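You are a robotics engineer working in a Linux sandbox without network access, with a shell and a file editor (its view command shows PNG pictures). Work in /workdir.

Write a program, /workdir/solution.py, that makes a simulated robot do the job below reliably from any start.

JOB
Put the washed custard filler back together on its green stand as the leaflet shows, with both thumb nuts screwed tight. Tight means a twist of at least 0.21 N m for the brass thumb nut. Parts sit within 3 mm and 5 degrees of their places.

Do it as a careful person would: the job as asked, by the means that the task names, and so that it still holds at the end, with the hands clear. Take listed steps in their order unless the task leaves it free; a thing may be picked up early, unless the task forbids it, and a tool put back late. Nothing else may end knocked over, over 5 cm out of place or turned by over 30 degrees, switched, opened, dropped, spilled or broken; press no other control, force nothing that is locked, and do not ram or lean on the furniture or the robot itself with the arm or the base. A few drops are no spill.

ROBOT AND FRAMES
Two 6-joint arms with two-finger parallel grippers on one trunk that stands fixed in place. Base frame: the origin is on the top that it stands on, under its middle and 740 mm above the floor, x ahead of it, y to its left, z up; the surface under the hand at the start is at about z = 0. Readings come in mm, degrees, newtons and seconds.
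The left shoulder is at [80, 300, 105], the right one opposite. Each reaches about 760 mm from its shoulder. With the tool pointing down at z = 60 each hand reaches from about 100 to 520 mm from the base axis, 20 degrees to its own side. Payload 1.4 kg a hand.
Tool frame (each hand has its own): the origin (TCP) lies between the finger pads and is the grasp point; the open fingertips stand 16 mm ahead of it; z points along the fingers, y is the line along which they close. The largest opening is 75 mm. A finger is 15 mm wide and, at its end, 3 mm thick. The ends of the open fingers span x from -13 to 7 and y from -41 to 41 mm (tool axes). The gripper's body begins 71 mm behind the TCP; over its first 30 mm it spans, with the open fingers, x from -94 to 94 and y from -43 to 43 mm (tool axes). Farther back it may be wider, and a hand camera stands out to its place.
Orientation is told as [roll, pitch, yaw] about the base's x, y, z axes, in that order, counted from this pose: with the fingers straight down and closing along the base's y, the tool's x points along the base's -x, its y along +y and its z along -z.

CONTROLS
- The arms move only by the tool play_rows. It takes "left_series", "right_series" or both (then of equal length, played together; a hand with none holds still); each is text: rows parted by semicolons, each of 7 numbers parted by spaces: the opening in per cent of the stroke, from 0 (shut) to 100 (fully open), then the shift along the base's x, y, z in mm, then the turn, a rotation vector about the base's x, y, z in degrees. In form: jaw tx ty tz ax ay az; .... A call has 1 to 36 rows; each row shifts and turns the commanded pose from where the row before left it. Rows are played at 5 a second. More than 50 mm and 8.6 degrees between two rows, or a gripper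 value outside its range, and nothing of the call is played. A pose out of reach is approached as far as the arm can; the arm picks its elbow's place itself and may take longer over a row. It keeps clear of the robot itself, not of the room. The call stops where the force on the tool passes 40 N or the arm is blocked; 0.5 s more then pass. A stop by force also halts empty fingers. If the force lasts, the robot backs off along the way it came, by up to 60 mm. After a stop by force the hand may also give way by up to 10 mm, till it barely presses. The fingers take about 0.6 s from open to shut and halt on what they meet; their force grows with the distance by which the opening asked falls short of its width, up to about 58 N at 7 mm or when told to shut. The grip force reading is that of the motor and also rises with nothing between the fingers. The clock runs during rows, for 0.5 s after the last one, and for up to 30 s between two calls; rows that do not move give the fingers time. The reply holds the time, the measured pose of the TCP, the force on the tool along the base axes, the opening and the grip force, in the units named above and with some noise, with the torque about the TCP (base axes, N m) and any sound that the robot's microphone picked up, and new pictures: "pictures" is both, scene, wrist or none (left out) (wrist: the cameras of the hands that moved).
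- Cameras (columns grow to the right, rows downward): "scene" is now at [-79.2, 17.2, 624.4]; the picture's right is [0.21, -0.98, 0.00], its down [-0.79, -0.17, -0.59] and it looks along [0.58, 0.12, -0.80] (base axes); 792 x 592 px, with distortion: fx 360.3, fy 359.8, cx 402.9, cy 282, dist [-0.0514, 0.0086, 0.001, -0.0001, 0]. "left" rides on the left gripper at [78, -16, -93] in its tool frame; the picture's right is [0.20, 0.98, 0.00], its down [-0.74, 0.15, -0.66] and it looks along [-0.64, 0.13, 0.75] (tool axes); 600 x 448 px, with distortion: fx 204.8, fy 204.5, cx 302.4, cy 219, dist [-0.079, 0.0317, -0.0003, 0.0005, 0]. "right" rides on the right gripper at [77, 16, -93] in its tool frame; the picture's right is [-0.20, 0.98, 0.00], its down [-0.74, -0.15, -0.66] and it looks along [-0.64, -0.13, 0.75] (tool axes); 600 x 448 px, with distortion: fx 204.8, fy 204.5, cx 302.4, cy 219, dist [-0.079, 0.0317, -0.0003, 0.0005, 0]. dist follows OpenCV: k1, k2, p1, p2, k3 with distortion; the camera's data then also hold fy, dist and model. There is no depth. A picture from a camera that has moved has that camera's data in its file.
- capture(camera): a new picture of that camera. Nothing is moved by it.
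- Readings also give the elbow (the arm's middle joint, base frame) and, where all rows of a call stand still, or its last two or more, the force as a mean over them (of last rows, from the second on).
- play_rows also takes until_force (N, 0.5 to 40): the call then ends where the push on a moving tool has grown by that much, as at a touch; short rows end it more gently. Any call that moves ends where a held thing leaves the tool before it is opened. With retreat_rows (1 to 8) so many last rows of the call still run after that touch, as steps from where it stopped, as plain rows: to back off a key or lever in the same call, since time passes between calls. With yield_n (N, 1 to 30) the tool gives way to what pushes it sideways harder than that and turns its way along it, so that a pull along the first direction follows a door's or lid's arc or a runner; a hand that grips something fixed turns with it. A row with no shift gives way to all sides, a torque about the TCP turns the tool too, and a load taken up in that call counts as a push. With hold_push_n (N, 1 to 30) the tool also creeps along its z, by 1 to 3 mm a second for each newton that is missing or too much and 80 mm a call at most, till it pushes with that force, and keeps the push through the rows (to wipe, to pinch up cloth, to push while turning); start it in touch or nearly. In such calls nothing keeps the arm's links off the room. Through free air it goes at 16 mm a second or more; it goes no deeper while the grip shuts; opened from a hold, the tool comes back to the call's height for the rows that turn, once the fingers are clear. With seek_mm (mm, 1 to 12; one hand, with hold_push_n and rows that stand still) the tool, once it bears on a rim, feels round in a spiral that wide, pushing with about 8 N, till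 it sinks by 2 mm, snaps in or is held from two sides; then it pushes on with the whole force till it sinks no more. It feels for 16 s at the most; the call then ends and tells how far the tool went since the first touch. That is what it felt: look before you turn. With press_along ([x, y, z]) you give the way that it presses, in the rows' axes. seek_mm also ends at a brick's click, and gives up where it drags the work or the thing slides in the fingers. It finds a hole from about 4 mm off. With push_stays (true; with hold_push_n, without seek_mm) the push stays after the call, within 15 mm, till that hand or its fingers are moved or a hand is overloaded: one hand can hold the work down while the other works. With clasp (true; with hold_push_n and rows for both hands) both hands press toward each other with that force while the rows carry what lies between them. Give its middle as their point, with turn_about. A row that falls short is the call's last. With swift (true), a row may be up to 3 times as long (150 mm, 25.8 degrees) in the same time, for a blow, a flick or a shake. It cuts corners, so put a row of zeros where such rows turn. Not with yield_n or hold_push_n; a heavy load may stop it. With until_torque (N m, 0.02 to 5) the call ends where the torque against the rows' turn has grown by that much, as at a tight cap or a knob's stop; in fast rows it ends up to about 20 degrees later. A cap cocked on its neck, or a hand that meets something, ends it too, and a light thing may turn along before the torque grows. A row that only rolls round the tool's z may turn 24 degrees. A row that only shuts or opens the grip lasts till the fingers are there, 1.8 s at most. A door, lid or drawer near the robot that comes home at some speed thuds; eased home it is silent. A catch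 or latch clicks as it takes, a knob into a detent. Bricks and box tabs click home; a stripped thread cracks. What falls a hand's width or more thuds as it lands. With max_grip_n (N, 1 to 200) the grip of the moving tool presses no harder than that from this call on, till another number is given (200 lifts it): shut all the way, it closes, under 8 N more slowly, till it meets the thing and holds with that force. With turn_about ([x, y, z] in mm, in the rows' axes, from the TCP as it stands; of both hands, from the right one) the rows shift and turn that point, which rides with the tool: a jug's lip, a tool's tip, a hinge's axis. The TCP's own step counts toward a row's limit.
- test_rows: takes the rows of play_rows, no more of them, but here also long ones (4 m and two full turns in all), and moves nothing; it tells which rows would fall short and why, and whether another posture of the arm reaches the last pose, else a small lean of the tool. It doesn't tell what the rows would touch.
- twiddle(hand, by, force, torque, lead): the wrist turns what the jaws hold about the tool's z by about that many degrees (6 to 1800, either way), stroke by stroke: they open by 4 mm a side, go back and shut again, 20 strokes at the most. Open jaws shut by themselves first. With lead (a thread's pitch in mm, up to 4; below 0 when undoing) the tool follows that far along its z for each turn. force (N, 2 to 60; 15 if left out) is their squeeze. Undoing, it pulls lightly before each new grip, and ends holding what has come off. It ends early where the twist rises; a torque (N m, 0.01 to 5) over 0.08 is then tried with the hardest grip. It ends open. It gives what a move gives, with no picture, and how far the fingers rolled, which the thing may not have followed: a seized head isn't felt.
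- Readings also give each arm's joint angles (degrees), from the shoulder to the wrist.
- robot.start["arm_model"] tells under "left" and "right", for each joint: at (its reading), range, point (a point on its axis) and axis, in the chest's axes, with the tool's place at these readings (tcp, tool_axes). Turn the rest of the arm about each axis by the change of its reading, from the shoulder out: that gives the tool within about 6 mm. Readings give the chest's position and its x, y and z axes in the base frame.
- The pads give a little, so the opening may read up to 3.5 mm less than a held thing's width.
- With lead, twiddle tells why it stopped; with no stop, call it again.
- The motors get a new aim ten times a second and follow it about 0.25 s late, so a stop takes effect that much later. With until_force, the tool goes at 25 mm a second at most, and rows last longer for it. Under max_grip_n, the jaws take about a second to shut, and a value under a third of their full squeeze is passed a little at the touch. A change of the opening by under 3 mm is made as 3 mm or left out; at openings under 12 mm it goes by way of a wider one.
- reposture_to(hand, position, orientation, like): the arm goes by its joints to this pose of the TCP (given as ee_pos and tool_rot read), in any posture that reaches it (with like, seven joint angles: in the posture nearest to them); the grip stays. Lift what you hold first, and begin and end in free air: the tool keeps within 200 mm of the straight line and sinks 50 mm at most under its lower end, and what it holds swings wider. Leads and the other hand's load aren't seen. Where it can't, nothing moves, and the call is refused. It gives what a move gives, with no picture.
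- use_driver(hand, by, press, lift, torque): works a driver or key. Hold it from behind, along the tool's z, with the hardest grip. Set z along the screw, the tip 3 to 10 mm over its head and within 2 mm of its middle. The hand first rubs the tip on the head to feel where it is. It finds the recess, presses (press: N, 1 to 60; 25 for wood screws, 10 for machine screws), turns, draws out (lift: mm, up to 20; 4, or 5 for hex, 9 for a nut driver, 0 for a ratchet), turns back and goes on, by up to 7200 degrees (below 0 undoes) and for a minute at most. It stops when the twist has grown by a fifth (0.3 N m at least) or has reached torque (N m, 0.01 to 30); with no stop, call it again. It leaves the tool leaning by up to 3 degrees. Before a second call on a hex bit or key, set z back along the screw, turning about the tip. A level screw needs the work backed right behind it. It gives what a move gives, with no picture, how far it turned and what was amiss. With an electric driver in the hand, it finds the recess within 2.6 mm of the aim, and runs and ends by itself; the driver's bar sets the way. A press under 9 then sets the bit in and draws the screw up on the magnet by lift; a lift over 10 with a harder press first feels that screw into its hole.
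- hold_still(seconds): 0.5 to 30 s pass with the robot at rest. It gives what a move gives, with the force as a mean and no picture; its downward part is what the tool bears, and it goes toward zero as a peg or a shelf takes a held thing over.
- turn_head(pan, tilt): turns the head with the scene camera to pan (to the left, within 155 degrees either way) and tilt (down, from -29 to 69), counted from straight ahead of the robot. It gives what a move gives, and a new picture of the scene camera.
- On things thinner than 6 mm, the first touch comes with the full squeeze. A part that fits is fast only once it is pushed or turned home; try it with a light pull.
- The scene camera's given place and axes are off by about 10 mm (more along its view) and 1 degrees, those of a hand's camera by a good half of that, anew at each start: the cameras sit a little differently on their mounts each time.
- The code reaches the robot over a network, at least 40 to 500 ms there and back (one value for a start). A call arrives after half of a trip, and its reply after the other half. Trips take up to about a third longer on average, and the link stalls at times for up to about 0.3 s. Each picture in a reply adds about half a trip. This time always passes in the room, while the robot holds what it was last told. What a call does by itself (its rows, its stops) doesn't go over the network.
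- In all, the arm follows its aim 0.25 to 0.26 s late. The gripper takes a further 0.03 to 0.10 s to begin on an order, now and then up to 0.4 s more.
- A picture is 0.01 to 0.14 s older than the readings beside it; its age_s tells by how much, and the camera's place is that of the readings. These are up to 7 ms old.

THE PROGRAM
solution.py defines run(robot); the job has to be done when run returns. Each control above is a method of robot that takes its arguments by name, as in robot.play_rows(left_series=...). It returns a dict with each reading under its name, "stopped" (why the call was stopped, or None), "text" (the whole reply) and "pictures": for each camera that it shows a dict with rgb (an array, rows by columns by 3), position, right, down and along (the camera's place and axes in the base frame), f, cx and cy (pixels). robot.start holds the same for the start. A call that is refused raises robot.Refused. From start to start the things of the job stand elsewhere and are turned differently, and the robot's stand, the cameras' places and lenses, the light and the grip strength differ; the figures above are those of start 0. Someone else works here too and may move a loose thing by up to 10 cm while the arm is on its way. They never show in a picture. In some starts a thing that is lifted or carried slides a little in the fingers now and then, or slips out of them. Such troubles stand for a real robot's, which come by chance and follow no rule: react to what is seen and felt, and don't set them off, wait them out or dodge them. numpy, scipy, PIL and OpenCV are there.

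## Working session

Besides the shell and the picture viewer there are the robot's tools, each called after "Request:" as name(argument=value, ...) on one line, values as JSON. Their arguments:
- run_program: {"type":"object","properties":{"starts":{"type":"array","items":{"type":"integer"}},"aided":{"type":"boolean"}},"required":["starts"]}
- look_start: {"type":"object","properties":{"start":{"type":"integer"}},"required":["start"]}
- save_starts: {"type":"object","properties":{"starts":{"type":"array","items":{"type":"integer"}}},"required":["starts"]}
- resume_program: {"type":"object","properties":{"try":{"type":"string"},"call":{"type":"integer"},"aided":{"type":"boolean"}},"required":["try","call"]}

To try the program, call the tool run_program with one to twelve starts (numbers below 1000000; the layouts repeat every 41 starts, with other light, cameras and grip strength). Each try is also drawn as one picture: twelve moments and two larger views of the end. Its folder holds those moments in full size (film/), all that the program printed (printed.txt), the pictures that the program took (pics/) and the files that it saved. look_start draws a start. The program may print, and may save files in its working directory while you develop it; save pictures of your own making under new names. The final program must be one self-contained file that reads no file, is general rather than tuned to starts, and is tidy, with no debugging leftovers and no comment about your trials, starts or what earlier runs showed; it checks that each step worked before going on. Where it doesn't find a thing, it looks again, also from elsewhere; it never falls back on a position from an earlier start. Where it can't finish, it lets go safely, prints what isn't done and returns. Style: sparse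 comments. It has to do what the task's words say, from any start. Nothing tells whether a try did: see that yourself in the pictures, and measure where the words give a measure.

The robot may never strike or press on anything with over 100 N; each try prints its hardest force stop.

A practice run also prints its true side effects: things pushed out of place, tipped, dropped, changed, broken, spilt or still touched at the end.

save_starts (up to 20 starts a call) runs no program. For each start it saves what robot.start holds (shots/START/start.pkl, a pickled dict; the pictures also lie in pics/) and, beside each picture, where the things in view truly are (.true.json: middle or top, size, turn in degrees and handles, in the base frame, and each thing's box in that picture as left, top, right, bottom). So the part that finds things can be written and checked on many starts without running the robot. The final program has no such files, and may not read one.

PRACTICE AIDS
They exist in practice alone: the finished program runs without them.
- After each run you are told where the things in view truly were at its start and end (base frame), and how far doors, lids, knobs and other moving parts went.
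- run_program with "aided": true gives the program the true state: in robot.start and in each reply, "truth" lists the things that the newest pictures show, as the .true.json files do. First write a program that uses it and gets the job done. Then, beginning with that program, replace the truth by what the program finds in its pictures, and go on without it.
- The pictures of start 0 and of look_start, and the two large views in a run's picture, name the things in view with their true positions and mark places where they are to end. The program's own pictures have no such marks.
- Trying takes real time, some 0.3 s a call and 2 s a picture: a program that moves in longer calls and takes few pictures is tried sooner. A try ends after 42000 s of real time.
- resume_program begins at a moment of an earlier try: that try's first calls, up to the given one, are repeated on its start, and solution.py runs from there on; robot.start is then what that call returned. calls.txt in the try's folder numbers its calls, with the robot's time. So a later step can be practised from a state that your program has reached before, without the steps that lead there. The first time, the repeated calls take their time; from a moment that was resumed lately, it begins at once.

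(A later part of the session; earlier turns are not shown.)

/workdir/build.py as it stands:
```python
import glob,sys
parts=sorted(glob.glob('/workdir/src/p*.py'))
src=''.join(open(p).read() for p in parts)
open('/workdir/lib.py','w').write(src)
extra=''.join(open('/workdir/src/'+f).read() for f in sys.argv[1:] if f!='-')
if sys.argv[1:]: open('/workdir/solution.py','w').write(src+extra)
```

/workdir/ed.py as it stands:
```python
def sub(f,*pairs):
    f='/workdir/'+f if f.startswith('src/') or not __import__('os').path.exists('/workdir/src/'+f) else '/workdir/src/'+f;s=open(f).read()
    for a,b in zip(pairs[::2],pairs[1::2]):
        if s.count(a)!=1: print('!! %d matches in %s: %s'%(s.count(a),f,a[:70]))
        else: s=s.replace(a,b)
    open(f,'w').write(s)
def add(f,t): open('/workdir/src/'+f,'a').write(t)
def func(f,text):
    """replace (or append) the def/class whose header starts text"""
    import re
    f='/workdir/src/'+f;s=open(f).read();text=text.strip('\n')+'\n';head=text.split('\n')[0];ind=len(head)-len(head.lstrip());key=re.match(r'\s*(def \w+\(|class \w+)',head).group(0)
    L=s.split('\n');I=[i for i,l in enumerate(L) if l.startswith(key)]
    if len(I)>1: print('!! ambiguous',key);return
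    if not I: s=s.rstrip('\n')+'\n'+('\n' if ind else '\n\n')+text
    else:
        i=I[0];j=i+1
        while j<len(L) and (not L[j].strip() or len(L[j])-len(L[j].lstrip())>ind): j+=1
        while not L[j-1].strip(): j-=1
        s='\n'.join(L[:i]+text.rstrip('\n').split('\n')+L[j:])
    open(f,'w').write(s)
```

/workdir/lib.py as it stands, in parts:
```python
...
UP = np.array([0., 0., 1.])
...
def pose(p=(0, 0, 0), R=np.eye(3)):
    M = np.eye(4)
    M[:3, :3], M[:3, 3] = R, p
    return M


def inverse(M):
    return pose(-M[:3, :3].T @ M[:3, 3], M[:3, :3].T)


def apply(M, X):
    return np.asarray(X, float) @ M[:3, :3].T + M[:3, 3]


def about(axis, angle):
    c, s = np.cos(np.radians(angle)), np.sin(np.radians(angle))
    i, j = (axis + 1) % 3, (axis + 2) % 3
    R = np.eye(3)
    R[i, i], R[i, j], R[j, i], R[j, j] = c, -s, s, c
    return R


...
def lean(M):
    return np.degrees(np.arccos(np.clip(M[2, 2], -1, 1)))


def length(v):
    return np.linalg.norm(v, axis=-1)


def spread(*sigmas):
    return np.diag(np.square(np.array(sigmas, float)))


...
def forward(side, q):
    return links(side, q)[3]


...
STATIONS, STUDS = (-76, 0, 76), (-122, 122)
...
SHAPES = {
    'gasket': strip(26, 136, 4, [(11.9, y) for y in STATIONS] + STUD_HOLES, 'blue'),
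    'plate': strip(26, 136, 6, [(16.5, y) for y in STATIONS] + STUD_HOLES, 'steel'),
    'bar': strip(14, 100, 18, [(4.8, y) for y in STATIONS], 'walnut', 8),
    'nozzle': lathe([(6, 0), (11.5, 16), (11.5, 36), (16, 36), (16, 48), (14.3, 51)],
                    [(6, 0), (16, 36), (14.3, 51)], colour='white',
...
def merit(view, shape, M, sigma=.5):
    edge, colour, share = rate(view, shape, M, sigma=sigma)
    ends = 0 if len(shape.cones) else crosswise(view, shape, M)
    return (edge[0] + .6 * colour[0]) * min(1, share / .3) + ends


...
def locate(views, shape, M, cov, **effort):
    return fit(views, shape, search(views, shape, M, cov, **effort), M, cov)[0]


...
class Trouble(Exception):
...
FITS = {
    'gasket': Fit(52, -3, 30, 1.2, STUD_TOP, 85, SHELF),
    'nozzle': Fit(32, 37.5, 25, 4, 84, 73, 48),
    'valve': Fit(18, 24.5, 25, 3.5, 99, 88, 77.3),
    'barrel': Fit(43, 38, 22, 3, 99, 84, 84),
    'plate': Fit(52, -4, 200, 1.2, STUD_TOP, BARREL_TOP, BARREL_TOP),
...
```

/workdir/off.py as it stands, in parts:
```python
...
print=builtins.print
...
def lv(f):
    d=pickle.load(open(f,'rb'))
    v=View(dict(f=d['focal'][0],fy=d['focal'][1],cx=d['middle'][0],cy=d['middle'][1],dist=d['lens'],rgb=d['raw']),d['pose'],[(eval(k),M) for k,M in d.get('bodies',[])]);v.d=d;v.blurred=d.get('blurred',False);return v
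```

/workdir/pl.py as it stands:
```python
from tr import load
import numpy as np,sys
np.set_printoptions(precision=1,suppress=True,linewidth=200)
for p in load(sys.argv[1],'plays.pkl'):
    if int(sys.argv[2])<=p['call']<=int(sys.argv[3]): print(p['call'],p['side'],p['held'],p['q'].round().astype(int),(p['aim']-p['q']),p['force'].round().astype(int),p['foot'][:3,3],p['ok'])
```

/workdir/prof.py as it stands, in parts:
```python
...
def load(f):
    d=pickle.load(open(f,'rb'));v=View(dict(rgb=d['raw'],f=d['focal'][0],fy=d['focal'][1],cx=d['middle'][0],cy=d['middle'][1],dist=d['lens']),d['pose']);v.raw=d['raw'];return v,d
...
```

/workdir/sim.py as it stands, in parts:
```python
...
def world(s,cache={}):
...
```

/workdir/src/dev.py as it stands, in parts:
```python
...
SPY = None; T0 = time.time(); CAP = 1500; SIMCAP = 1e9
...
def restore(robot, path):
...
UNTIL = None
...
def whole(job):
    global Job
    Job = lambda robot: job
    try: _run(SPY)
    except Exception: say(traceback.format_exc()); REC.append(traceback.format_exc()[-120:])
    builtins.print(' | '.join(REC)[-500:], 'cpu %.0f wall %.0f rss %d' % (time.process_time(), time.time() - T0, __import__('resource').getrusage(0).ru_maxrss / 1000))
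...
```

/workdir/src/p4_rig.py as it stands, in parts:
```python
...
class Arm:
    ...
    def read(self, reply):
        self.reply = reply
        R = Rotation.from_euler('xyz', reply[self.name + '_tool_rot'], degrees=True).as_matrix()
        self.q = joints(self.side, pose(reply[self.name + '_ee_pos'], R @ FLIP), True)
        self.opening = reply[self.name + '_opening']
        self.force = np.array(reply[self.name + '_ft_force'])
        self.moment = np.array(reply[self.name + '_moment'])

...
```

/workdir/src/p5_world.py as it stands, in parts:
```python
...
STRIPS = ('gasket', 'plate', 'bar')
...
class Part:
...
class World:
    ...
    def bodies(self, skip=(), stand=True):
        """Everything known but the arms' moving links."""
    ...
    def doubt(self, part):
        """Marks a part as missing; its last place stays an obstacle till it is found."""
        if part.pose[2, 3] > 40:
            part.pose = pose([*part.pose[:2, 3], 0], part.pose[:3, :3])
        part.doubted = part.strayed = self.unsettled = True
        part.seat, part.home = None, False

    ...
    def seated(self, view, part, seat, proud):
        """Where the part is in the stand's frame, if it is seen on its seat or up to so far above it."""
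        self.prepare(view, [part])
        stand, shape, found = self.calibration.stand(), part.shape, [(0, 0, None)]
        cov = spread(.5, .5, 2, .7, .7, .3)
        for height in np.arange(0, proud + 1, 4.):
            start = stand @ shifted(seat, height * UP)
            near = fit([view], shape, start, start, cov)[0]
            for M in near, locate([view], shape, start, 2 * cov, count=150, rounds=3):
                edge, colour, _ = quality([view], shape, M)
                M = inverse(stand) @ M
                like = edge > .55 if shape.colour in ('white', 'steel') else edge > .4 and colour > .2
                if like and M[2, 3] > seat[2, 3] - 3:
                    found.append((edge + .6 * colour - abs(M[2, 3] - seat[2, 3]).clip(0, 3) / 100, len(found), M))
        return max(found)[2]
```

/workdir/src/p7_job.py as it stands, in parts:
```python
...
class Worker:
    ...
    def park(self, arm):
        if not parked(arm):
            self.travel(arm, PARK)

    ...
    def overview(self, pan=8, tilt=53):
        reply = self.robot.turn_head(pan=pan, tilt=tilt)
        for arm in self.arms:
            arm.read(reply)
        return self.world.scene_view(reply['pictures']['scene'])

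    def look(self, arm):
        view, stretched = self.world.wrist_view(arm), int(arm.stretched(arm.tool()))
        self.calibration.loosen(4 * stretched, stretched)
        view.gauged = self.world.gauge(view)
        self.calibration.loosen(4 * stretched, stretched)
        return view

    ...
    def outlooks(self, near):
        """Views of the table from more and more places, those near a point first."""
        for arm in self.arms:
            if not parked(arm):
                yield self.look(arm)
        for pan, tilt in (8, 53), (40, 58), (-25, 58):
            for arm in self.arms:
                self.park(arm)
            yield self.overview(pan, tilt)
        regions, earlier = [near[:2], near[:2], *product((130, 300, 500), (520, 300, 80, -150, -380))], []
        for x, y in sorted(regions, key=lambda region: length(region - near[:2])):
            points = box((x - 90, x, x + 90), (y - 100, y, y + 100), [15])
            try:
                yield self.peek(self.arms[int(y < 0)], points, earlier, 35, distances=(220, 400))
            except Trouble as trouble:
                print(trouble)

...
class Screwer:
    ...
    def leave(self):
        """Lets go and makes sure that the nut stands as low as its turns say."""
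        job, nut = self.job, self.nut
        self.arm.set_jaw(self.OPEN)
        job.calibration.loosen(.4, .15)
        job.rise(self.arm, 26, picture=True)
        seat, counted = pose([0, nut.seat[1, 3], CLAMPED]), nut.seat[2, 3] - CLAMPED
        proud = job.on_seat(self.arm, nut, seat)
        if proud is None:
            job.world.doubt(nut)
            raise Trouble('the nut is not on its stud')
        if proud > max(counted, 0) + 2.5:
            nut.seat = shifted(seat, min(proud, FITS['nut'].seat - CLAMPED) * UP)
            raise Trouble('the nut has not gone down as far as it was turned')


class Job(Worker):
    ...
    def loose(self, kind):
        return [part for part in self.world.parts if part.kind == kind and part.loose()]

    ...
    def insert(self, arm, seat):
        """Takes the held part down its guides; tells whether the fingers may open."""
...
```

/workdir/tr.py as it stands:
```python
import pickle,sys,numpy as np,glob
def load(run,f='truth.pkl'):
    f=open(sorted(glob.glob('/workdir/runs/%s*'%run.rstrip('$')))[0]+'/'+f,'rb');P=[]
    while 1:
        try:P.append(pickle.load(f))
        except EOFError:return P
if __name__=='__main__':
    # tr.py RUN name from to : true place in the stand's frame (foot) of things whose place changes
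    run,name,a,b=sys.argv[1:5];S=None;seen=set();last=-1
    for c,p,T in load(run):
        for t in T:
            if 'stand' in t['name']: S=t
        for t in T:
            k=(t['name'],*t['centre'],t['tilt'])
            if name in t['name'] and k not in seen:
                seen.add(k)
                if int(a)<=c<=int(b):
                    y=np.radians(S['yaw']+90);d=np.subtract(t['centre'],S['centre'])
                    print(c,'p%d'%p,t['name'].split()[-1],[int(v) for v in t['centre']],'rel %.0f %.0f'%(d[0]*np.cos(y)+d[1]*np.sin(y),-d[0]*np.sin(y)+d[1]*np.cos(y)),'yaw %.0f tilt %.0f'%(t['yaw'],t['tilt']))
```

View /tmp/m.png

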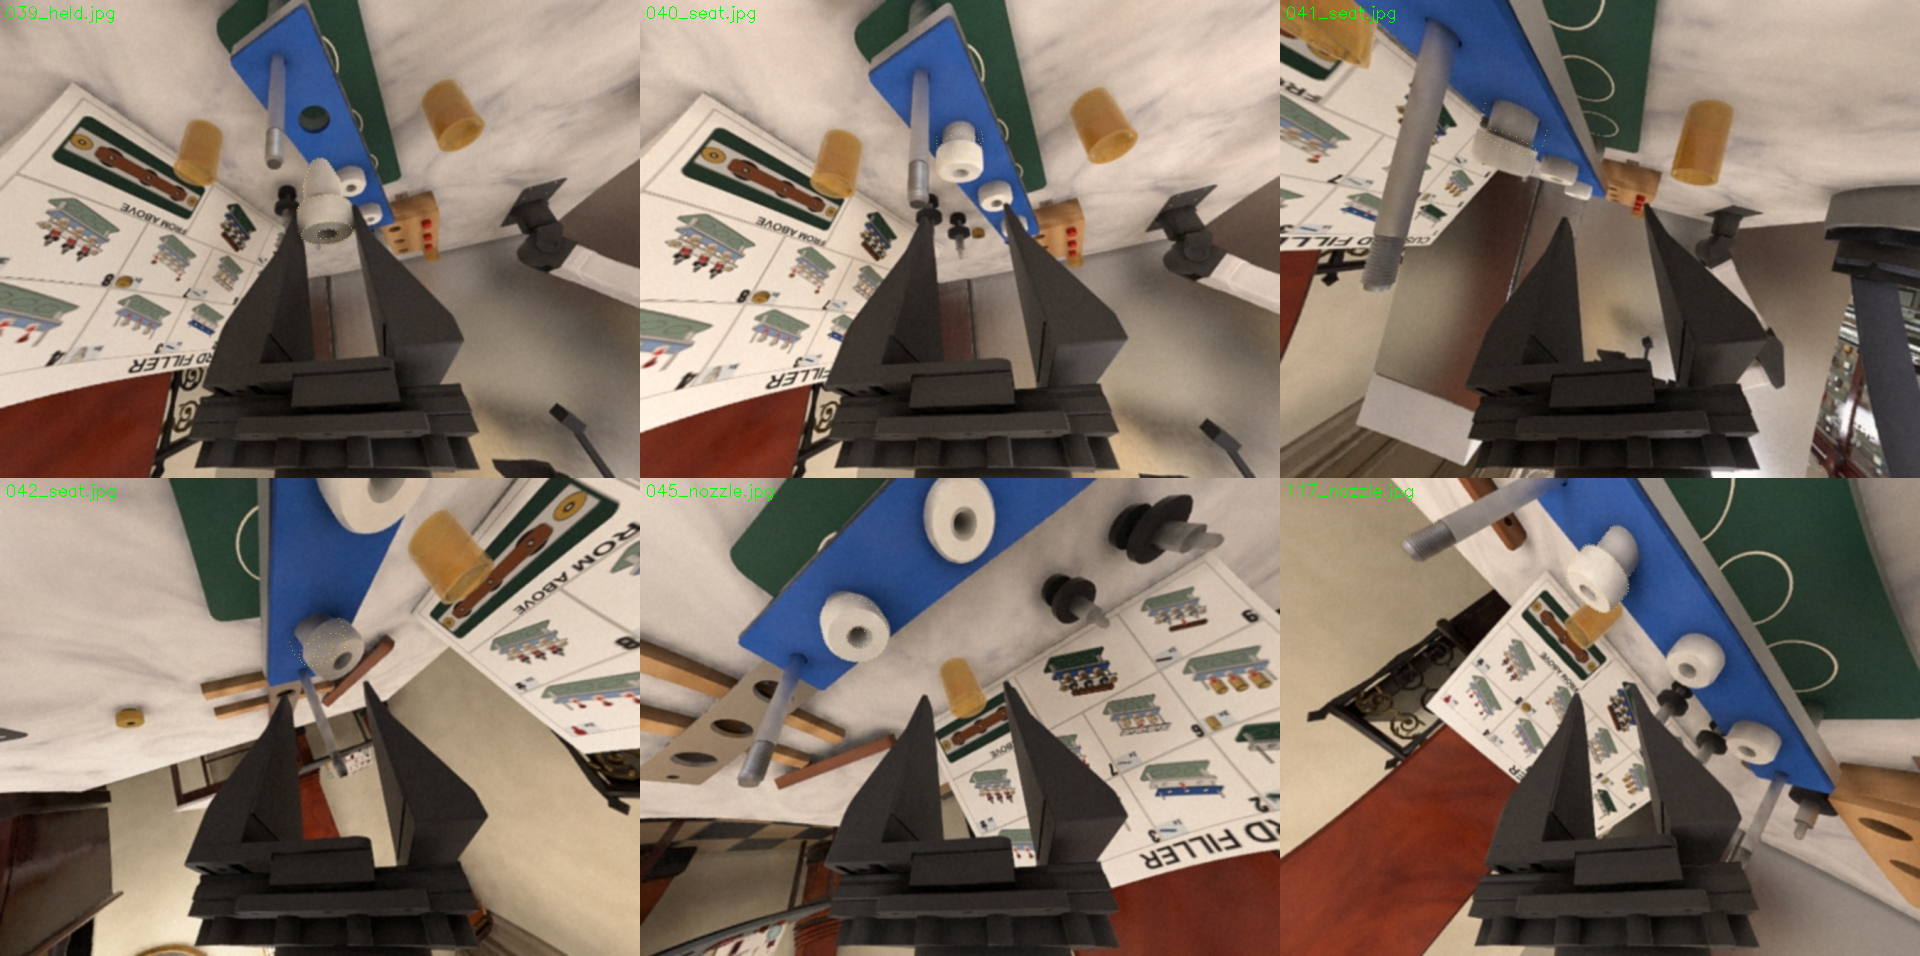

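```bash
cd /workdir && cat off.py; grep -n "FITS = " -A 14 src/p6_plan.py; grep -n "nozzle" src/p2_shapes.py; grep -n "Fit = " -B2 -A2 src/p6_plan.py; cat runs/080_start1011/printed.txt
```

```text
"""offline: job = at('033_start0','barrel')"""
import os,sys,subprocess
os.chdir('/workdir')
import glob
src=''.join(open(p).read() for p in sorted(glob.glob('/workdir/src/p*.py')))+open('/workdir/src/dev.py').read()
exec(compile(src,'offsrc','exec'))
print=builtins.print
from mont import mont
class Dummy:
    Refused=Exception; start=None
    def test_rows(s,**k): return dict(text="")
def at(run,tag):
    os.makedirs('/tmp/off',exist_ok=True); os.chdir('/tmp/off')
    return restore(Dummy(),'/workdir/runs/%s/ck_%s.pkl'%(run,tag))
def lv(f):
    d=pickle.load(open(f,'rb'))
    v=View(dict(f=d['focal'][0],fy=d['focal'][1],cx=d['middle'][0],cy=d['middle'][1],dist=d['lens'],rgb=d['raw']),d['pose'],[(eval(k),M) for k,M in d.get('bodies',[])]);v.d=d;v.blurred=d.get('blurred',False);return v
9:FITS = {
10-    'gasket': Fit(52, -3, 30, 1.2, STUD_TOP, 85, SHELF),
11-    'nozzle': Fit(32, 37.5, 25, 4, 84, 73, 48),
12-    'valve': Fit(18, 24.5, 25, 3.5, 99, 88, 77.3),
13-    'barrel': Fit(43, 38, 22, 3, 99, 84, 84),
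14-    'plate': Fit(52, -4, 200, 1.2, STUD_TOP, BARREL_TOP, BARREL_TOP),
15-    'nut': Fit(28, 3.5, 30, 2, STUD_TOP, 159.5, 159.5),
16-    'piston': Fit(16, 53, 40, 2.3, 152, 118.6, 118.6),
17-    'bar': Fit(28, 2.5, 50, 2.3, 205.6, 188.1, 188.1),
18-}
19-Plan = namedtuple('Plan', 'cost arm grasp opening')
20-PITCH, THREAD_END = 1.25, 140
21-TILTS = (10, 17, 24, 31, 38, 45, 53)
22-LEAN = 8
23-# How far parts may be tipped when they are put down, and the tilts that some of them then sink to.
131:    'nozzle': lathe([(6, 0), (11.5, 16), (11.5, 36), (16, 36), (16, 48), (14.3, 51)],
6-# Width in the fingers, how low they reach on it, their squeeze, how far off its guides still catch it, and
7-# the height of its foot where it meets them, where it is let go and where it sits.
8:Fit = namedtuple('Fit', 'width reach squeeze catch entry release seat')
9-FITS = {
10-    'gasket': Fit(52, -3, 30, 1.2, STUD_TOP, 85, SHELF),
the right hand has nowhere to look from
no way to bring the nozzle
the left hand has nowhere to look from
the left hand has met something
the nozzle is not in its place
The filler is together and both nuts are tight.
```

```bash
cd /workdir && cp -r src src_old86 && cat > /tmp/e.py <<'EOF'
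from ed import *
sub('p5_world.py', """        return max(found)[2]
""", """        return max(found)[2]

    def cocked(self, view, part, mouth):
        \"\"\"Looks for a round part that has stuck askew in the mouth of its seat; if it has, it counts as loose.\"\"\"
        self.prepare(view, [part])
        stand, shape = self.calibration.stand(), part.shape
        starts = [stand @ pose(mouth, about(2, way) @ about(0, 15)) @ pose(-depth * UP)
                  for way in range(0, 360, 45) for depth in (8, 18)]
        found = [locate([view], shape, M, spread(2, 2, 3, 5, 5, .3), count=200, rounds=3) for M in starts]
        M = max(found, key=lambda option: merit(view, shape, option))
        there = self.match(view, part.kind, M) > 1.2 and length(apply(inverse(M) @ stand, mouth)[:2]) < 6
        if there:
            part.pose, part.seat = M, None
        return there
""")
sub('p7_job.py', """            if proud is None:
                self.world.doubt(part)
                raise Trouble(f'the {part.kind} is not in its place')
""", """            if proud is None:
                mouth = np.r_[seat[:2, 3], FITS[part.kind].entry]
                if part.kind in STRIPS or not self.world.cocked(self.look(arm), part, mouth):
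                    self.world.doubt(part)
                raise Trouble(f'the {part.kind} is not in its place')
""")
EOF
./py /tmp/e.py; cat > /tmp/c.py <<'EOF'
from off import *
import off,time
class W(World):
    def __init__(s,v): s.parts=[];s.v=v;s.calibration=s
    def stand(s): return s.v.d['S']
    def prepare(s,v,*a): return v
    def match(s,*a):
        s.m=World.match(s,*a); s.M=a[2]; return s.m
def test(f,kind,y=None,extra=False):
    v=lv(f);y=v.d['seat'][1,3] if y is None else y
    if extra: v.bodies.append((SHAPES[f.split('_')[-1][:-4]],v.d['M']))
    w=W(v);p=Part(kind,pose());t=time.time();mouth=np.array([0,y,FITS[kind].entry]);r=w.cocked(v,p,mouth);L=inverse(v.d['S'])@w.M
    return r,round(w.m,2),L[:3,3].round(1),L[:2,2].round(2),round(lean(L)),round(length(apply(inverse(L),mouth)[:2]),1),round(time.time()-t,1)
for n in ('040','041','042'):
    print(n,test(glob.glob('/workdir/runs/086_start205023/v/%s_seat*'%n)[0],'nozzle'))
NEXT=dict(gasket=['nozzle'],nozzle=['valve','barrel'],valve=['barrel'],plate=['nut','piston'])
res={}
for f in sorted(glob.glob('/workdir/runs/086_*/v/*seat*.pkl')):
    k0=f.split('_')[-1][:-4]
    for kind in NEXT.get(k0,[]):
        for y in ([None] if k0 not in STRIPS else STUDS if kind=='nut' else STATIONS):
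            r=test(f,kind,y,True);res.setdefault(kind,[]).append(r[1])
            if r[0]: print('FALSE',f[14:],kind,r)
for k,v in res.items(): print(k,len(v),sorted(v)[-5:])
EOF
time ./py /tmp/c.py
```

```text
040 (np.True_, np.float64(1.74), array([ -3.3, -80.5,  63. ]), array([0.16, 0.21]), 15, np.float64(0.2), 0.5)
041 (np.True_, np.float64(1.63), array([ -2.9, -81.3,  62.5]), array([0.15, 0.2 ]), 15, np.float64(0.9), 0.5)
042 (np.True_, np.float64(1.3), array([ -2.3, -80.1,  62.4]), array([0.14, 0.21]), 14, np.float64(1.0), 0.5)
nozzle 36 [np.float64(0.67), np.float64(0.72), np.float64(0.76), np.float64(0.77), np.float64(0.82)]
valve 54 [np.float64(0.05), np.float64(0.05), np.float64(0.05), np.float64(0.11), np.float64(0.51)]
barrel 92 [np.float64(0.41), np.float64(0.45), np.float64(0.47), np.float64(0.49), np.float64(0.8)]
nut 24 [np.float64(0.01), np.float64(0.01), np.float64(0.02), np.float64(0.05), np.float64(0.21)]
piston 36 [np.float64(0.31), np.float64(0.31), np.float64(0.35), np.float64(0.44), np.float64(0.46)]
real	1m48.105s
user	1m47.442s
sys	0m0.311s
```

```bash
cd /workdir && grep -n -B6 -A8 "blocked\|met something" runs/085_start1027/log.txt | cut -c1-220 | head -60; cat src/x2.py src/x8.py; grep -n "met something" -B14 -A6 src/p4_rig.py
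```

```text
33-[128 396s p39] lower [ -0.4 -76.4  74.1]
34-[131 401s p40]    q nozzle True [0.96 0.61 1.  ]
35-[131 401s p40] on_seat ('nozzle', -76.0, 7.4)
36-[148 440s p41] push False
37-[151 447s p42]    q nozzle True [0.91 0.5  0.93]
38-[151 447s p42] on_seat ('nozzle', -76.0, 0.7)
39:[164 472s p45] !! play_rows stopped in row 6 (left hand): the arm was blocked; the commanded pose is now the measured one {}
40:[164 472s p45] >> the left arm was stopped: stopped in row 6 (left hand): the arm was blocked; the commanded pose is now the measured one
41:[178 494s p48] !! play_rows stopped in row 4 (left hand): the arm was blocked; the commanded pose is now the measured one {}
42:[178 494s p48] >> the left hand has met something
43-[194 521s p51] pick ('nozzle', 'left', [167.0, 283.0, 10.0], '60')
44-[199 540s p52] enter ('nozzle', array([-0.3, -0.5, -0. ]))
45-[200 542s p52] lower [ 1.   1.1 73.8]
46-[203 546s p53]    q nozzle True [ 0.68 -0.07  0.74]
47-[203 546s p53] on_seat ('nozzle', 0.0, 18.7)
48-[225 594s p55] push True
49-[228 601s p56]    q nozzle True [0.84 0.48 0.97]
50-[228 601s p56] on_seat ('nozzle', 0.0, 0.8)
def show(job, arm, part):
    w = job.world; other = job.arms[arm is job.arms[0]]
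    best = None
    for k in range(4000):
        R = facing(-arm.side * RNG.uniform(20, 70), RNG.uniform(60, 90), RNG.uniform(-10, 10))
        M = pose([RNG.uniform(300, 420), RNG.uniform(-30, 30), RNG.uniform(300, 380)], R)
        q = arm.solve(M)
        if leeway(q) > 5 and Planner(w, arm).gap(q, arm.opening, 61) > 60: break
    job.travel(arm, q, picture=True); view = w.wrist_view(arm); w.bodies()
    keep('own_' + part.kind, view, M=part.pose)
    mount = job.calibration.mount(other.side)
    for el in (0, -35, -70, 45):
        w.bodies(); pl = Planner(w, other); mid = part.middle(); found = None
        view = View(job.robot.start['pictures'][other.name], pose())
        for k in range(30000):
            az, e = RNG.uniform(0, 360), el + RNG.uniform(-1, 1) * (6 + k / 1200)
            d = part.pose[:3, :3] @ about(2, az) @ about(1, -e) @ [1, 0, 0]
            far = RNG.uniform(1, 1.3) * {'bar': 90, 'piston': 85}.get(part.kind, 60) * (1 + k / 40000)
            ray = np.array([RNG.uniform(-.5, .5), RNG.uniform(-.7, -.2), 1]); ray /= length(ray)
            C = Rotation.align_vectors([-d], [ray])[0].as_matrix(); C = turn(d * RNG.uniform(0, 360)) @ C
            cam = pose(mid + far * d, C); M = cam @ inverse(mount); q = other.solve(M)
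            if not leeway(q) > 3: continue
            view.pose, view.bodies = cam, other.hand(M, other.opening)[:2] + arm.hand(arm.tool(), arm.opening)
            if visible_edges(view, part.shape, part.pose)[2] < (.6 if part.kind != 'bar' else .4): continue
            if pl.gap(q, other.opening, 15) > 14: found = q; break
        if found is None: say('no view', el); continue
        try: job.travel(other, found, 20, picture=True)
        except Trouble as t: say(t); continue
        view = w.wrist_view(other); keep('show_' + part.kind, view, M=part.pose); snap('show', view, [(part.shape, part.pose, (0, 255, 255))]); say('view', part.kind, round(e), round(far))
    job.park(other)
def run(robot):
    global VERBOSE
    job = restore(robot, '/workdir/runs/011_start0/ck_ready.pkl'); w = job.world; VERBOSE = False
    for kind in ('nozzle', 'valve', 'barrel', 'piston', 'nut', 'bar'):
        try:
            opts = [(plan_move(w, arm, p, np.array([p.pose]), 45)[0], k, j) for k, arm in enumerate(job.arms) for j, p in enumerate(w.parts) if p.kind == kind]
            c, k, j = min(opts); arm, part = job.arms[k], w.parts[j]; say(kind, c, arm.name)
            job.pick(arm, part, lambda: plan_move(w, arm, part, np.array([part.pose]), 45))
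            T = arm.tool(); q = arm.angles(); say('opening', arm.opening)
            show(job, arm, part)
            job.travel(arm, q); arm.settle(shifted(T, -3 * UP), 1); job.slide(arm, shifted(T, -38 * UP), 4)
            arm.set_jaw(open_width(kind)); w.bodies(); part.arm = arm.held = None
            job.slide(arm, shifted(arm.tool(), 50 * UP), 6)
        except Trouble as t:
            say('trouble', t); return

def run(robot):
    global VERBOSE, UNTIL, CAP
    VERBOSE = False; UNTIL = 'gasket'; CAP = 1500
    import sys; sys.path.insert(0, '/workdir')
    from tr import load
    RUN, CALL = '081_start1023', int(open('/workdir/call.txt').read())
    job = restore(robot, '/workdir/runs/%s/ck_gasket.pkl' % RUN); SPY.calls = CALL
    P = {p['call']: p for p in load(RUN, 'plays.pkl')}; p = P[CALL]
    arm = job.arms[0]; part = [q for q in job.world.parts if q.kind == 'gasket'][0]; seat = part.seat
    arm.read(robot.start); arm.aim = p['aim']; arm.sent = forward(1, arm.aim); part.home = False
    if p['held']:
        part.seat, part.arm, arm.held, arm.jaw = None, arm, part, 0
        arm.grip = arm.taken = inverse(arm.tool()) @ job.calibration.stand() @ p['foot']
        job.inspect(arm); job.lower(arm, seat); part.seat = seat; job.release(arm)
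    whole(job)
312-        return goal - np.where(abs(down) > .05, np.sign(down), 1) * np.maximum(abs(down), .7), goal
313-
314-    def approach(self, M):
315-        start, goal = self.run_up(M)
316-        if not self.room(goal) > -3:
317-            raise Trouble('a place is out of reach')
318-        back = np.linspace(self.angles(), start, int(abs(start - self.angles()).max() / 1.5) + 3)[1:]
319-        return [*back, *np.linspace(start, goal, 6)]
320-
321-    def settle(self, M, tolerance, tries=3, picture=False):
322-        """Brings the pads to M, coming from above, and trims the aims till they land near enough."""
323-        for _ in range(tries):
324-            path = self.approach(M)
325-            if not (self.follow(path, picture=picture) or self.guarded() and self.follow(path[-2:], picture=picture)):
326:                raise Trouble(f'the {self.name} hand has met something')
327-            self.trim[self.ways, range(6)] += .5 / (self.unsure + .8) * (path[-1] - self.angles()).clip(-1, 1)
328-            miss = apply(self.tool(), PAD) - apply(M, PAD)
329-            if length(miss[:2]) < tolerance and abs(miss[2]) < 1 + tolerance:
330-                break
331-        self.suspect(M, 3)
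332-
```

```bash
cd /workdir && grep -v "scan h\|   q \|enter\|lower" runs/086_start410010/log.txt | cut -c1-150 | head -90
```

```text
[20 134s p13] refine barrel False [-0.07  0.26  0.93] at [283.14 -75.34  19.69] lean 86.3 jump [0. 0. 0. 0. 0. 0.]
[20 134s p13] refine barrel False [-0.07  0.26  0.93] at [283.14 -75.34  19.69] lean 86.3 jump [0. 0. 0. 0. 0. 0.]
[20 134s p13] doubt ('barrel', [314.0, -74.0, 22.0], 'reject')
[20 134s p13] examine ('barrel', [314.0, -74.0, 22.0], 86, 1.1)
[24 177s p16] examine ('barrel', [555.0, 663.0, 35.0], 0, 1.7)
[24 177s p16] parts [('gasket', 188, 15, 2, 1.6), ('plate', 396, -110, 15, 1.4), ('rack', 325, 501, -1, 1.5), ('bar', 108, 95, -2, 1.9), ('valve', 295
[24 177s p16] checkpoint ready
[32 202s p18] !! play_rows stopped in row 6 (left hand): the held thing left the tool; the commanded pose is now the measured one {}
[32 202s p18] >> the gasket is not in the fingers
[36 207s p19] doubt ('gasket', [190.0, 16.0, 40.0], 'let_go')
[36 207s p19] let_go None
[36 207s p19] adopt gasket [190.  12.   3.] lean 1 match 1.53
[37 214s p20] examine ('gasket', [191.0, 12.0, 2.0], 1, 1.6)
[45 236s p22] pick ('gasket', 'left', [190.0, 11.0, 1.0], '24/-49')
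[60 287s p31] on_seat ('gasket', 0.0, 0.6)
[60 287s p31] checkpoint gasket
[67 309s p33] pick ('nozzle', 'left', [228.0, 377.0, 0.0], '10')
[74 326s p35] on_seat ('nozzle', 0.0, 7.4)
[83 342s p36] push True
[86 347s p37] on_seat ('nozzle', 0.0, 0.8)
[95 370s p39] pick ('nozzle', 'left', [520.0, 542.0, 1.0], '24')
[102 390s p41] on_seat ('nozzle', -76.0, -0.1)
[103 396s p42] refine nozzle False [-0.    0.24  1.  ] at [522.31 406.89  10.95] lean 74.3 jump [0. 0. 0. 0. 0. 0.]
[103 396s p42] refine nozzle False [-0.    0.24  1.  ] at [522.31 406.89  10.95] lean 74.3 jump [0. 0. 0. 0. 0. 0.]
[103 396s p42] doubt ('nozzle', [506.0, 389.0, 18.0], 'reject')
[103 396s p42] >> the nozzle is not where it was
[105 398s p43] adopt nozzle [466. 358.  25.] lean 0 match 1.61
[106 409s p44] examine ('nozzle', [465.0, 357.0, 27.0], 0, 1.7)
[113 427s p46] pick ('nozzle', 'left', [465.0, 357.0, 0.0], '10')
[119 443s p48] on_seat ('nozzle', 76.0, 0.2)
[119 443s p48] checkpoint nozzle
[126 463s p50] pick ('valve', 'left', [294.0, 431.0, 24.0], '10')
[132 479s p52] on_seat ('valve', 0.0, 0.9)
[139 498s p54] pick ('valve', 'left', [294.0, 571.0, 24.0], '10')
[145 514s p56] on_seat ('valve', 76.0, 1.1)
[152 533s p58] pick ('valve', 'left', [293.0, 501.0, 24.0], '10')
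[158 549s p60] on_seat ('valve', -76.0, -0.2)
[158 549s p60] checkpoint valve
[165 570s p62] pick ('barrel', 'left', [349.0, 681.0, 1.0], '24')
[172 592s p64] on_seat ('barrel', 76.0, -0.6)
[173 598s p65] examine ('barrel', [555.0, 660.0, 33.0], 1, 1.5)
[181 621s p67] pick ('barrel', 'left', [556.0, 661.0, 2.0], '45')
[189 643s p69] on_seat ('barrel', 0.0, -0.2)
[198 669s p71] pick ('barrel', 'left', [432.0, 466.0, 0.0], '17')
[205 688s p73] on_seat ('barrel', -76.0, -0.1)
[205 688s p73] checkpoint barrel
[215 715s p76] pick ('plate', 'left', [394.0, -111.0, 20.0], '24/0')
[229 756s p86] on_seat ('plate', 0.0, -0.1)
[229 756s p86] checkpoint plate
[248 787s p88] pick ('nut', 'left', [157.0, 442.0, -1.0], '17')
[249 790s p89] !! play_rows stopped in row 9 (left hand): the held thing left the tool; the commanded pose is now the measured one {'heard': 'thud'}
[249 790s p89] >> the nut is not in the fingers
[253 795s p90] doubt ('nut', [244.0, 425.0, 8.0], 'let_go')
[253 795s p90] let_go None
[257 816s p93] adopt nut [226. 210.  14.] lean 92 match 1.03
[258 825s p94] gauge True [0.71 0.63 0.65] jump [-0.06 -1.16  2.31 -0.24 -0.45 -0.23] stand [359.93 226.72] -0.99
[258 825s p94] examine ('nut', [226.0, 209.0, 14.0], 91, 1.3)
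[260 836s p95] gauge True [0.79 0.76 0.36] jump [ 3.56 -1.1   1.15 -0.19 -0.31  0.24] stand [359.25 226.74] -1.18
[267 852s p97] pick ('nut', 'left', [220.0, 200.0, 13.0], '-70')
[276 880s p99] on_seat ('nut', -122.0, 0.0)
[277 885s p100] examine ('nut', [43.0, 170.0, 8.0], 0, 1.3)
[474 964s p103] shove (True, 'nut', [5.0, 156.0, 8.0])
[475 970s p104] examine ('nut', [23.0, 173.0, 9.0], 0, 1.4)
[729 1046s p107] pick ('nut', 'left', [22.0, 175.0, 0.0], '-4C')
[731 1050s p107] !! play_rows stopped in row 8 (left hand): the held thing left the tool; the commanded pose is now the measured one {}
[731 1050s p107] >> the nut is not in the fingers
[735 1055s p108] doubt ('nut', [49.0, 119.0, 7.0], 'let_go')
[735 1055s p108] let_go None
[737 1066s p109] adopt nut [-48.  52.   8.] lean 180 match 1.30
[738 1077s p110] examine ('nut', [-49.0, 50.0, 8.0], 180, 1.2)
[762 1098s p112] pick ('nut', 'left', [-49.0, 49.0, 18.0], '-135')
[762 1098s p112] >> no free way for the left arm
[775 1136s p114] put_down None
[778 1151s p115] gauge True [0.69 0.18 0.55] jump [-0.44  2.69  2.04  0.27 -0.04  0.05] stand [359.74 226.22] -1.26
[778 1151s p115] examine ('nut', [170.0, -98.0, 14.0], 90, 1.2)
[788 1181s p117] !! play_rows stopped in row 6 (left hand): the held thing left the tool; the commanded pose is now the measured one {}
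[788 1181s p117] >> the nut is not in the fingers
[792 1186s p118] doubt ('nut', [168.0, -99.0, 0.0], 'let_go')
[792 1186s p118] let_go None
[792 1186s p118] adopt nut [ 191. -100.    8.] lean 180 match 1.15
[794 1199s p119] gauge True [0.63 0.3  0.39] jump [-1.91  1.45  1.24  0.07 -0.05  0.07] stand [360.54 225.81] -1.18
[794 1199s p119] examine ('nut', [193.0, -99.0, 8.0], 180, 1.3)
[809 1234s p122] pick ('nut', 'left', [191.0, -104.0, 18.0], '-135')
[817 1254s p124] put_down None
[817 1254s p124] relay ('nut', True, [175.0, -100.0, 14.0], 90)
[820 1269s p125] gauge True [0.69 0.18 0.61] jump [ 2.6  -2.21 -2.06 -0.2  -0.14  0.1 ] stand [360.13 226.23] -1.48
[820 1269s p125] examine ('nut', [171.0, -99.0, 14.0], 90, 1.1)
[830 1299s p127] pick ('nut', 'left', [161.0, -101.0, 15.0], '61')
[838 1320s p129] on_seat ('nut', 122.0, -0.0)
[891 1475s p130] run_down (np.False_, 'left', np.int64(120), 24, np.float64(152.46))
```

```bash
cd /workdir && python pl.py 085_start1027 155 196 | cut -c1-200; ls runs/085_start1027/o | grep "^04[3-9]\|^05[01]" | tr '\n' ' '; ls runs/085_start1027/pics | sed -n 85,110p | tr '\n' ' '; sed -n 160,166p runs/085_start1027/calls.txt | cut -c1-300
```

```text
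156 1 None [-58   0 128  84  70  33] [-0.6 -0.6  0.4  0.9 -0.5  0.3] [2 2 0] [-181.   243.9   94.1] True
161 1 None [-63   0 137  78  71  28] [-0.9  0.5  0.7 -0.8  0.7 -1.1] [1 0 1] [-203.1  230.6   67.7] True
162 1 None [-62   1 138  75  72  29] [ 0.5  0.9  0.2 -0.7  0.9  0.5] [-1  0  1] [-205.   229.1   55.7] True
163 1 None [-62   2 138  75  72  29] [ 0.2  0.5  0.5 -0.5  0.8  0.5] [0 1 1] [-203.5  232.3   53.4] True
164 1 None [-62   6 140  68  71  29] [0. 0. 0. 0. 0. 0.] [ 0 -1  0] [-200.9  232.2   31. ] False
165 1 None [-62   6 140  68  71  29] [ 0.2  0.   0.   0.3 -0.   0. ] [ 0 -1  1] [-201.2  232.6   31.1] True
166 1 None [-62   0 136  78  71  29] [ 0.1 -0.8 -0.8  0.8 -0.8  0.5] [-1  1 -2] [-201.7  230.5   67.4] True
170 1 None [-56  -1 128  84  70  40] [ 0.2 -0.7 -0.7  0.8 -0.8  0.6] [-2  1 -1] [-178.1  241.    93.5] True
174 1 None [-58   4 134  82  77  42] [-0.6  0.5  0.4 -0.8  0.8  0.6] [1 0 1] [-204.3  230.    69. ] True
175 1 None [-58   6 135  78  77  42] [ 0.6  0.7  0.3 -0.   0.6  0.7] [0 1 0] [-205.7  231.7   54.5] True
176 1 None [-57   6 134  78  77  43] [ 0.4  0.6  0.8 -0.2  0.7  0.6] [-1  1  1] [-203.4  233.4   55.3] True
177 1 None [-58  10 137  72  77  42] [-0.7  1.7  1.1 -1.8 -0.8 -0. ] [1 0 2] [-203.7  231.5   31.4] True
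178 1 None [-58  10 137  71  76  42] [ 0.  0.  0.  0. -0.  0.] [ 0 -1  0] [-200.2  234.2   29.5] False
179 1 None [-58  10 137  71  76  42] [ 0.  -0.   0.   0.4 -0.   0. ] [ 0 -1 -1] [-200.2  234.4   29.4] True
180 1 None [-58   4 134  81  76  43] [ 0.  -0.9 -0.7  0.4 -0.8  0.2] [-1  0 -1] [-201.   231.    67.2] True
184 1 None [-41  -8 125  85  84  60] [ 0.2 -0.9 -0.8  0.1  0.5  0.4] [ 0  1 -2] [-180.4  240.4   91.8] True
188 1 None [-45 -12 134  81  86  56] [-0.7 -0.8  0.7 -1.3  0.3 -0.8] [2 1 1] [-207.9  229.1   71.3] True
189 1 None [-45 -10 136  78  86  57] [ 1.1  0.3  0.6 -0.5  0.7  0.8] [-1  1  2] [-206.7  232.2   57.1] True
190 1 None [-44 -11 136  77  86  57] [ 0.2  0.6  0.6 -0.2  0.9  0.4] [-2  0  2] [-202.8  231.4   57.1] True
191 1 None [-45  -6 140  69  85  56] [-0.8  0.6  1.  -0.8 -0.5 -0.9] [ 0 -1  1] [-202.4  231.7   27.2] True
192 1 None [-45  -5 141  66  86  56] [ 0.6  0.2  0.7 -0.1  0.9  0.7] [0 1 2] [-203.4  233.8   18.3] True
193 1 None [-45  -5 141  66  86  56] [0.3 0.1 0.7 0.  0.6 0.2] [-1  1  2] [-203.4  234.1   17.5] True
194 1 nozzle [-44 -10 135  77  86  57] [ 0.3 -0.6 -0.8  1.6 -0.   0.4] [-1  0 -1] [-193.8  190.    48.6] True
196 1 nozzle [ 36 -21 128  13  92   2] [ 1.3  0.4  0.4 -1.   2.  -0.3] [0 1 2] [  1.3   4.1 126.2] True
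043_nozzle.jpg 045_nozzle.jpg 046_nozzle.jpg 048_nozzle.jpg 049_nozzle.jpg 051_nozzle.jpg 160_left.json 160_left.png 164_left.json 164_left.png 182_left.json 182_left.png 188_left.json 188_left.png 194_left.json 194_left.png 195_left.json 195_left.png 202_left.json 202_left.png 208_left.json 208_left.png 209_left.json 209_left.png 217_left.json 217_left.png 222_left.json 222_left.png 223_left.json 223_left.png 230_left.json 230_left.png 160 462.1 s test_rows
161 464.0 s play_rows
162 466.9 s play_rows
163 469.8 s play_rows
164 472.5 s play_rows
165 473.6 s play_rows
166 475.9 s play_rows
```

```bash
cd /workdir && cat > /tmp/e.py <<'EOF'
from ed import *
sub('p7_job.py', """            self.park(arm)

    def undone""", """            self.park(arm)
        self.overview()

    def undone""")
EOF
./py /tmp/e.py; cat > src/x9.py <<'EOF'

def run(robot):
    global VERBOSE, UNTIL, CAP
    VERBOSE = False; UNTIL = 'nozzle'; CAP = 1500
    import sys; sys.path.insert(0, '/workdir')
    from tr import load
    RUN, CALL = '086_start205023', 172
    job = restore(robot, '/workdir/runs/%s/ck_nozzle.pkl' % RUN); SPY.calls = CALL
    P = [p for p in load(RUN, 'plays.pkl') if p['call'] <= CALL]
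    for arm in job.arms:
        p = [p for p in P if p['side'] == arm.side][-1]
        arm.read(robot.start); arm.aim = p['aim']; arm.sent = forward(arm.side, arm.aim); arm.jaw = arm.opening
    [q for q in job.world.parts if q.kind == 'nozzle' and q.seat[1, 3] < -50][0].home = False
    whole(job)
EOF
python build.py dev.py x9.py && python lint.py; sed -n 168,176p runs/086_start205023/calls.txt; grep -n "def read" -A16 src/p4_rig.py; grep -n "def picture" -A8 src/p4_rig.py
```

```text
unused globals set()
attrs never set ['cost', 'simplices', 'width', 'OPEN', 'start', 'SLACK', 'search', 'STIFFNESS', 'Refused', 'turn_head', 'DRIFT', 'STAND', 'entry', 'play_rows', 'test_rows', 'SAG', 'FRICTION', 'catch', 'equations', 'CENTRES', 'SCENE', 'groups']
attrs never read ['force']
long lines 0
168 424.4 s play_rows
169 428.8 s play_rows
170 429.9 s play_rows
171 431.6 s play_rows
172 433.9 s play_rows
173 438.2 s play_rows
174 447.3 s play_rows
175 449.4 s play_rows
176 451.1 s play_rows
126:    def read(self, reply):
127-        self.reply = reply
128-        R = Rotation.from_euler('xyz', reply[self.name + '_tool_rot'], degrees=True).as_matrix()
129-        self.q = joints(self.side, pose(reply[self.name + '_ee_pos'], R @ FLIP), True)
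130-        self.opening = reply[self.name + '_opening']
131-        self.force = np.array(reply[self.name + '_ft_force'])
132-        self.moment = np.array(reply[self.name + '_moment'])
133-
134-    def pull(self):
135-        return (self.aim - self.q) / self.SLACK
136-
137-    def angles(self):
138-        return self.q + self.calibration.error(self.side, self.pull())
139-
140-    def tool(self):
141-        return self.reach(self.angles())
142-
342:    def picture(self):
343-        if self.name not in self.reply.get('pictures', {}):
344-            self.play(still=1, picture=True)
345-        return self.reply['pictures'][self.name]
346-
347-    def eye(self):
348-        """The camera's present pose as a function of the calibration."""
349-        q, pull, known = self.q, self.pull(), self.calibration
350-        side = self.side
```

Request:
resume_program(try="086_start205023", call=172)

```text
start 205023: the program ran to its end; ended at 474 s after 17 calls; force stops 0; side effects: none; picture: runs/087_start205023/film.png
truly, at the start (base frame, mm): custard filler stand middle [372.0, -113.0, 84.0], turned -90.0 degrees; white nozzle middle [193.0, 43.0, 26.0], turned -152.0 degrees; white nozzle middle [441.0, 198.0, 26.0], turned 18.0 degrees; white nozzle middle [81.0, 2.0, 26.0], turned -125.0 degrees; blue gasket middle [305.0, -410.0, 18.0], turned -90.0 degrees; red valve middle [295.0, 270.0, 42.0], turned -90.0 degrees; red valve middle [295.0, 200.0, 42.0], turned -90.0 degrees; red valve middle [295.0, 130.0, 42.0], turned -90.0 degrees; amber barrel middle [288.0, 362.0, 31.0], turned 28.0 degrees; amber barrel middle [256.0, -89.0, 31.0], turned -6.0 degrees; amber barrel middle [522.0, -183.0, 31.0], turned -95.0 degrees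; clamp plate middle [395.0, -410.0, 19.0], turned -90.0 degrees; wooden push bar middle [525.0, -415.0, 16.0], turned -106.0 degrees; black piston middle [402.0, 129.0, 44.0], turned 153.0 degrees; black piston middle [498.0, -38.0, 44.0], turned 30.0 degrees; black piston middle [484.0, 39.0, 44.0], turned -100.0 degrees
truly, at the end (base frame, mm): custard filler stand middle [372.0, -113.0, 84.0], turned -90.0 degrees; white nozzle middle [372.0, -113.0, 74.0], turned 177.0 degrees; white nozzle middle [372.0, -37.0, 74.0], turned -26.0 degrees; white nozzle middle [372.0, -189.0, 74.0], turned 123.0 degrees; blue gasket middle [373.0, -113.0, 82.0], turned 90.0 degrees; red valve middle [295.0, 270.0, 42.0], turned -90.0 degrees; red valve middle [295.0, 200.0, 42.0], turned -90.0 degrees; red valve middle [295.0, 130.0, 42.0], turned -90.0 degrees; amber barrel middle [288.0, 362.0, 31.0], turned 28.0 degrees; amber barrel middle [256.0, -89.0, 31.0], turned -6.0 degrees; amber barrel middle [522.0, -183.0, 31.0], turned -95.0 degrees; clamp plate middle [395.0, -410.0, 19.0], turned -90.0 degrees; wooden push bar middle [525.0, -415.0, 16.0], turned -106.0 degrees; black piston middle [402.0, 129.0, 44.0], turned 153.0 degrees; black piston middle [498.0, -38.0, 44.0], turned 30.0 degrees; black piston middle [484.0, 39.0, 44.0], turned -100.0 degrees
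187 Giving up: until | 189 Not done: 3 x valve not in place, 3 x barrel not in place, 1 x plate n cpu 2 wall 500 rss 129
```

```bash
cd /workdir && cut -c1-160 runs/087_start205023/log.txt
```

```text
[172 0s p121]    q nozzle True [0.56 0.7  0.86]
[172 0s p121] on_seat ('nozzle', -76.0, 14.4)
[184 460s p122] push True
[187 466s p123]    q nozzle True [0.8  0.45 0.88]
[187 466s p123] on_seat ('nozzle', -76.0, 0.8)
[187 466s p123] checkpoint nozzle
[187 466s p123] >> Giving up: until
[189 473s p124] >> Not done: 3 x valve not in place, 3 x barrel not in place, 1 x plate not in place, 2 x nut not in place, 3 x piston not in place, 1 x bar not
```

```bash
cd /workdir && python - <<'EOF'
s=open('src/x9.py').read()
s=s.replace("    whole(job)\n","""    first = job.on_seat
    def once(*a): job.on_seat = first
    job.on_seat = once
    whole(job)
""")
open('src/x9.py','w').write(s)
EOF
python build.py dev.py x9.py && python lint.py | head -1
```

```text
unused globals set()
```

Request:
resume_program(try="086_start205023", call=172)

```text
start 205023: the program ran to its end; ended at 487 s after 18 calls; force stops 0; side effects: none; picture: runs/088_start205023/film.png
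truly, at the start (base frame, mm): custard filler stand middle [372.0, -113.0, 84.0], turned -90.0 degrees; white nozzle middle [193.0, 43.0, 26.0], turned -152.0 degrees; white nozzle middle [441.0, 198.0, 26.0], turned 18.0 degrees; white nozzle middle [81.0, 2.0, 26.0], turned -125.0 degrees; blue gasket middle [305.0, -410.0, 18.0], turned -90.0 degrees; red valve middle [295.0, 270.0, 42.0], turned -90.0 degrees; red valve middle [295.0, 200.0, 42.0], turned -90.0 degrees; red valve middle [295.0, 130.0, 42.0], turned -90.0 degrees; amber barrel middle [288.0, 362.0, 31.0], turned 28.0 degrees; amber barrel middle [256.0, -89.0, 31.0], turned -6.0 degrees; amber barrel middle [522.0, -183.0, 31.0], turned -95.0 degrees; clamp plate middle [395.0, -410.0, 19.0], turned -90.0 degrees; wooden push bar middle [525.0, -415.0, 16.0], turned -106.0 degrees; black piston middle [402.0, 129.0, 44.0], turned 153.0 degrees; black piston middle [498.0, -38.0, 44.0], turned 30.0 degrees; black piston middle [484.0, 39.0, 44.0], turned -100.0 degrees
truly, at the end (base frame, mm): custard filler stand middle [372.0, -113.0, 84.0], turned -90.0 degrees; white nozzle middle [372.0, -113.0, 74.0], turned 177.0 degrees; white nozzle middle [372.0, -37.0, 74.0], turned -25.0 degrees; white nozzle middle [372.0, -189.0, 74.0], turned 161.0 degrees; blue gasket middle [373.0, -113.0, 82.0], turned 90.0 degrees; red valve middle [295.0, 270.0, 42.0], turned -90.0 degrees; red valve middle [295.0, 200.0, 42.0], turned -90.0 degrees; red valve middle [295.0, 130.0, 42.0], turned -90.0 degrees; amber barrel middle [288.0, 362.0, 31.0], turned 28.0 degrees; amber barrel middle [256.0, -89.0, 31.0], turned -6.0 degrees; amber barrel middle [522.0, -183.0, 31.0], turned -95.0 degrees;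 clamp plate middle [395.0, -410.0, 19.0], turned -90.0 degrees; wooden push bar middle [525.0, -415.0, 16.0], turned -106.0 degrees; black piston middle [402.0, 129.0, 44.0], turned 153.0 degrees; black piston middle [498.0, -38.0, 44.0], turned 30.0 degrees; black piston middle [484.0, 39.0, 44.0], turned -100.0 degrees
172 the nozzle is not in its place | 188 Giving up: until | 190 Not done: 3 x valve not in place, 3 x barrel not in place, 1 x plate n cpu 5 wall 67 rss 158
```

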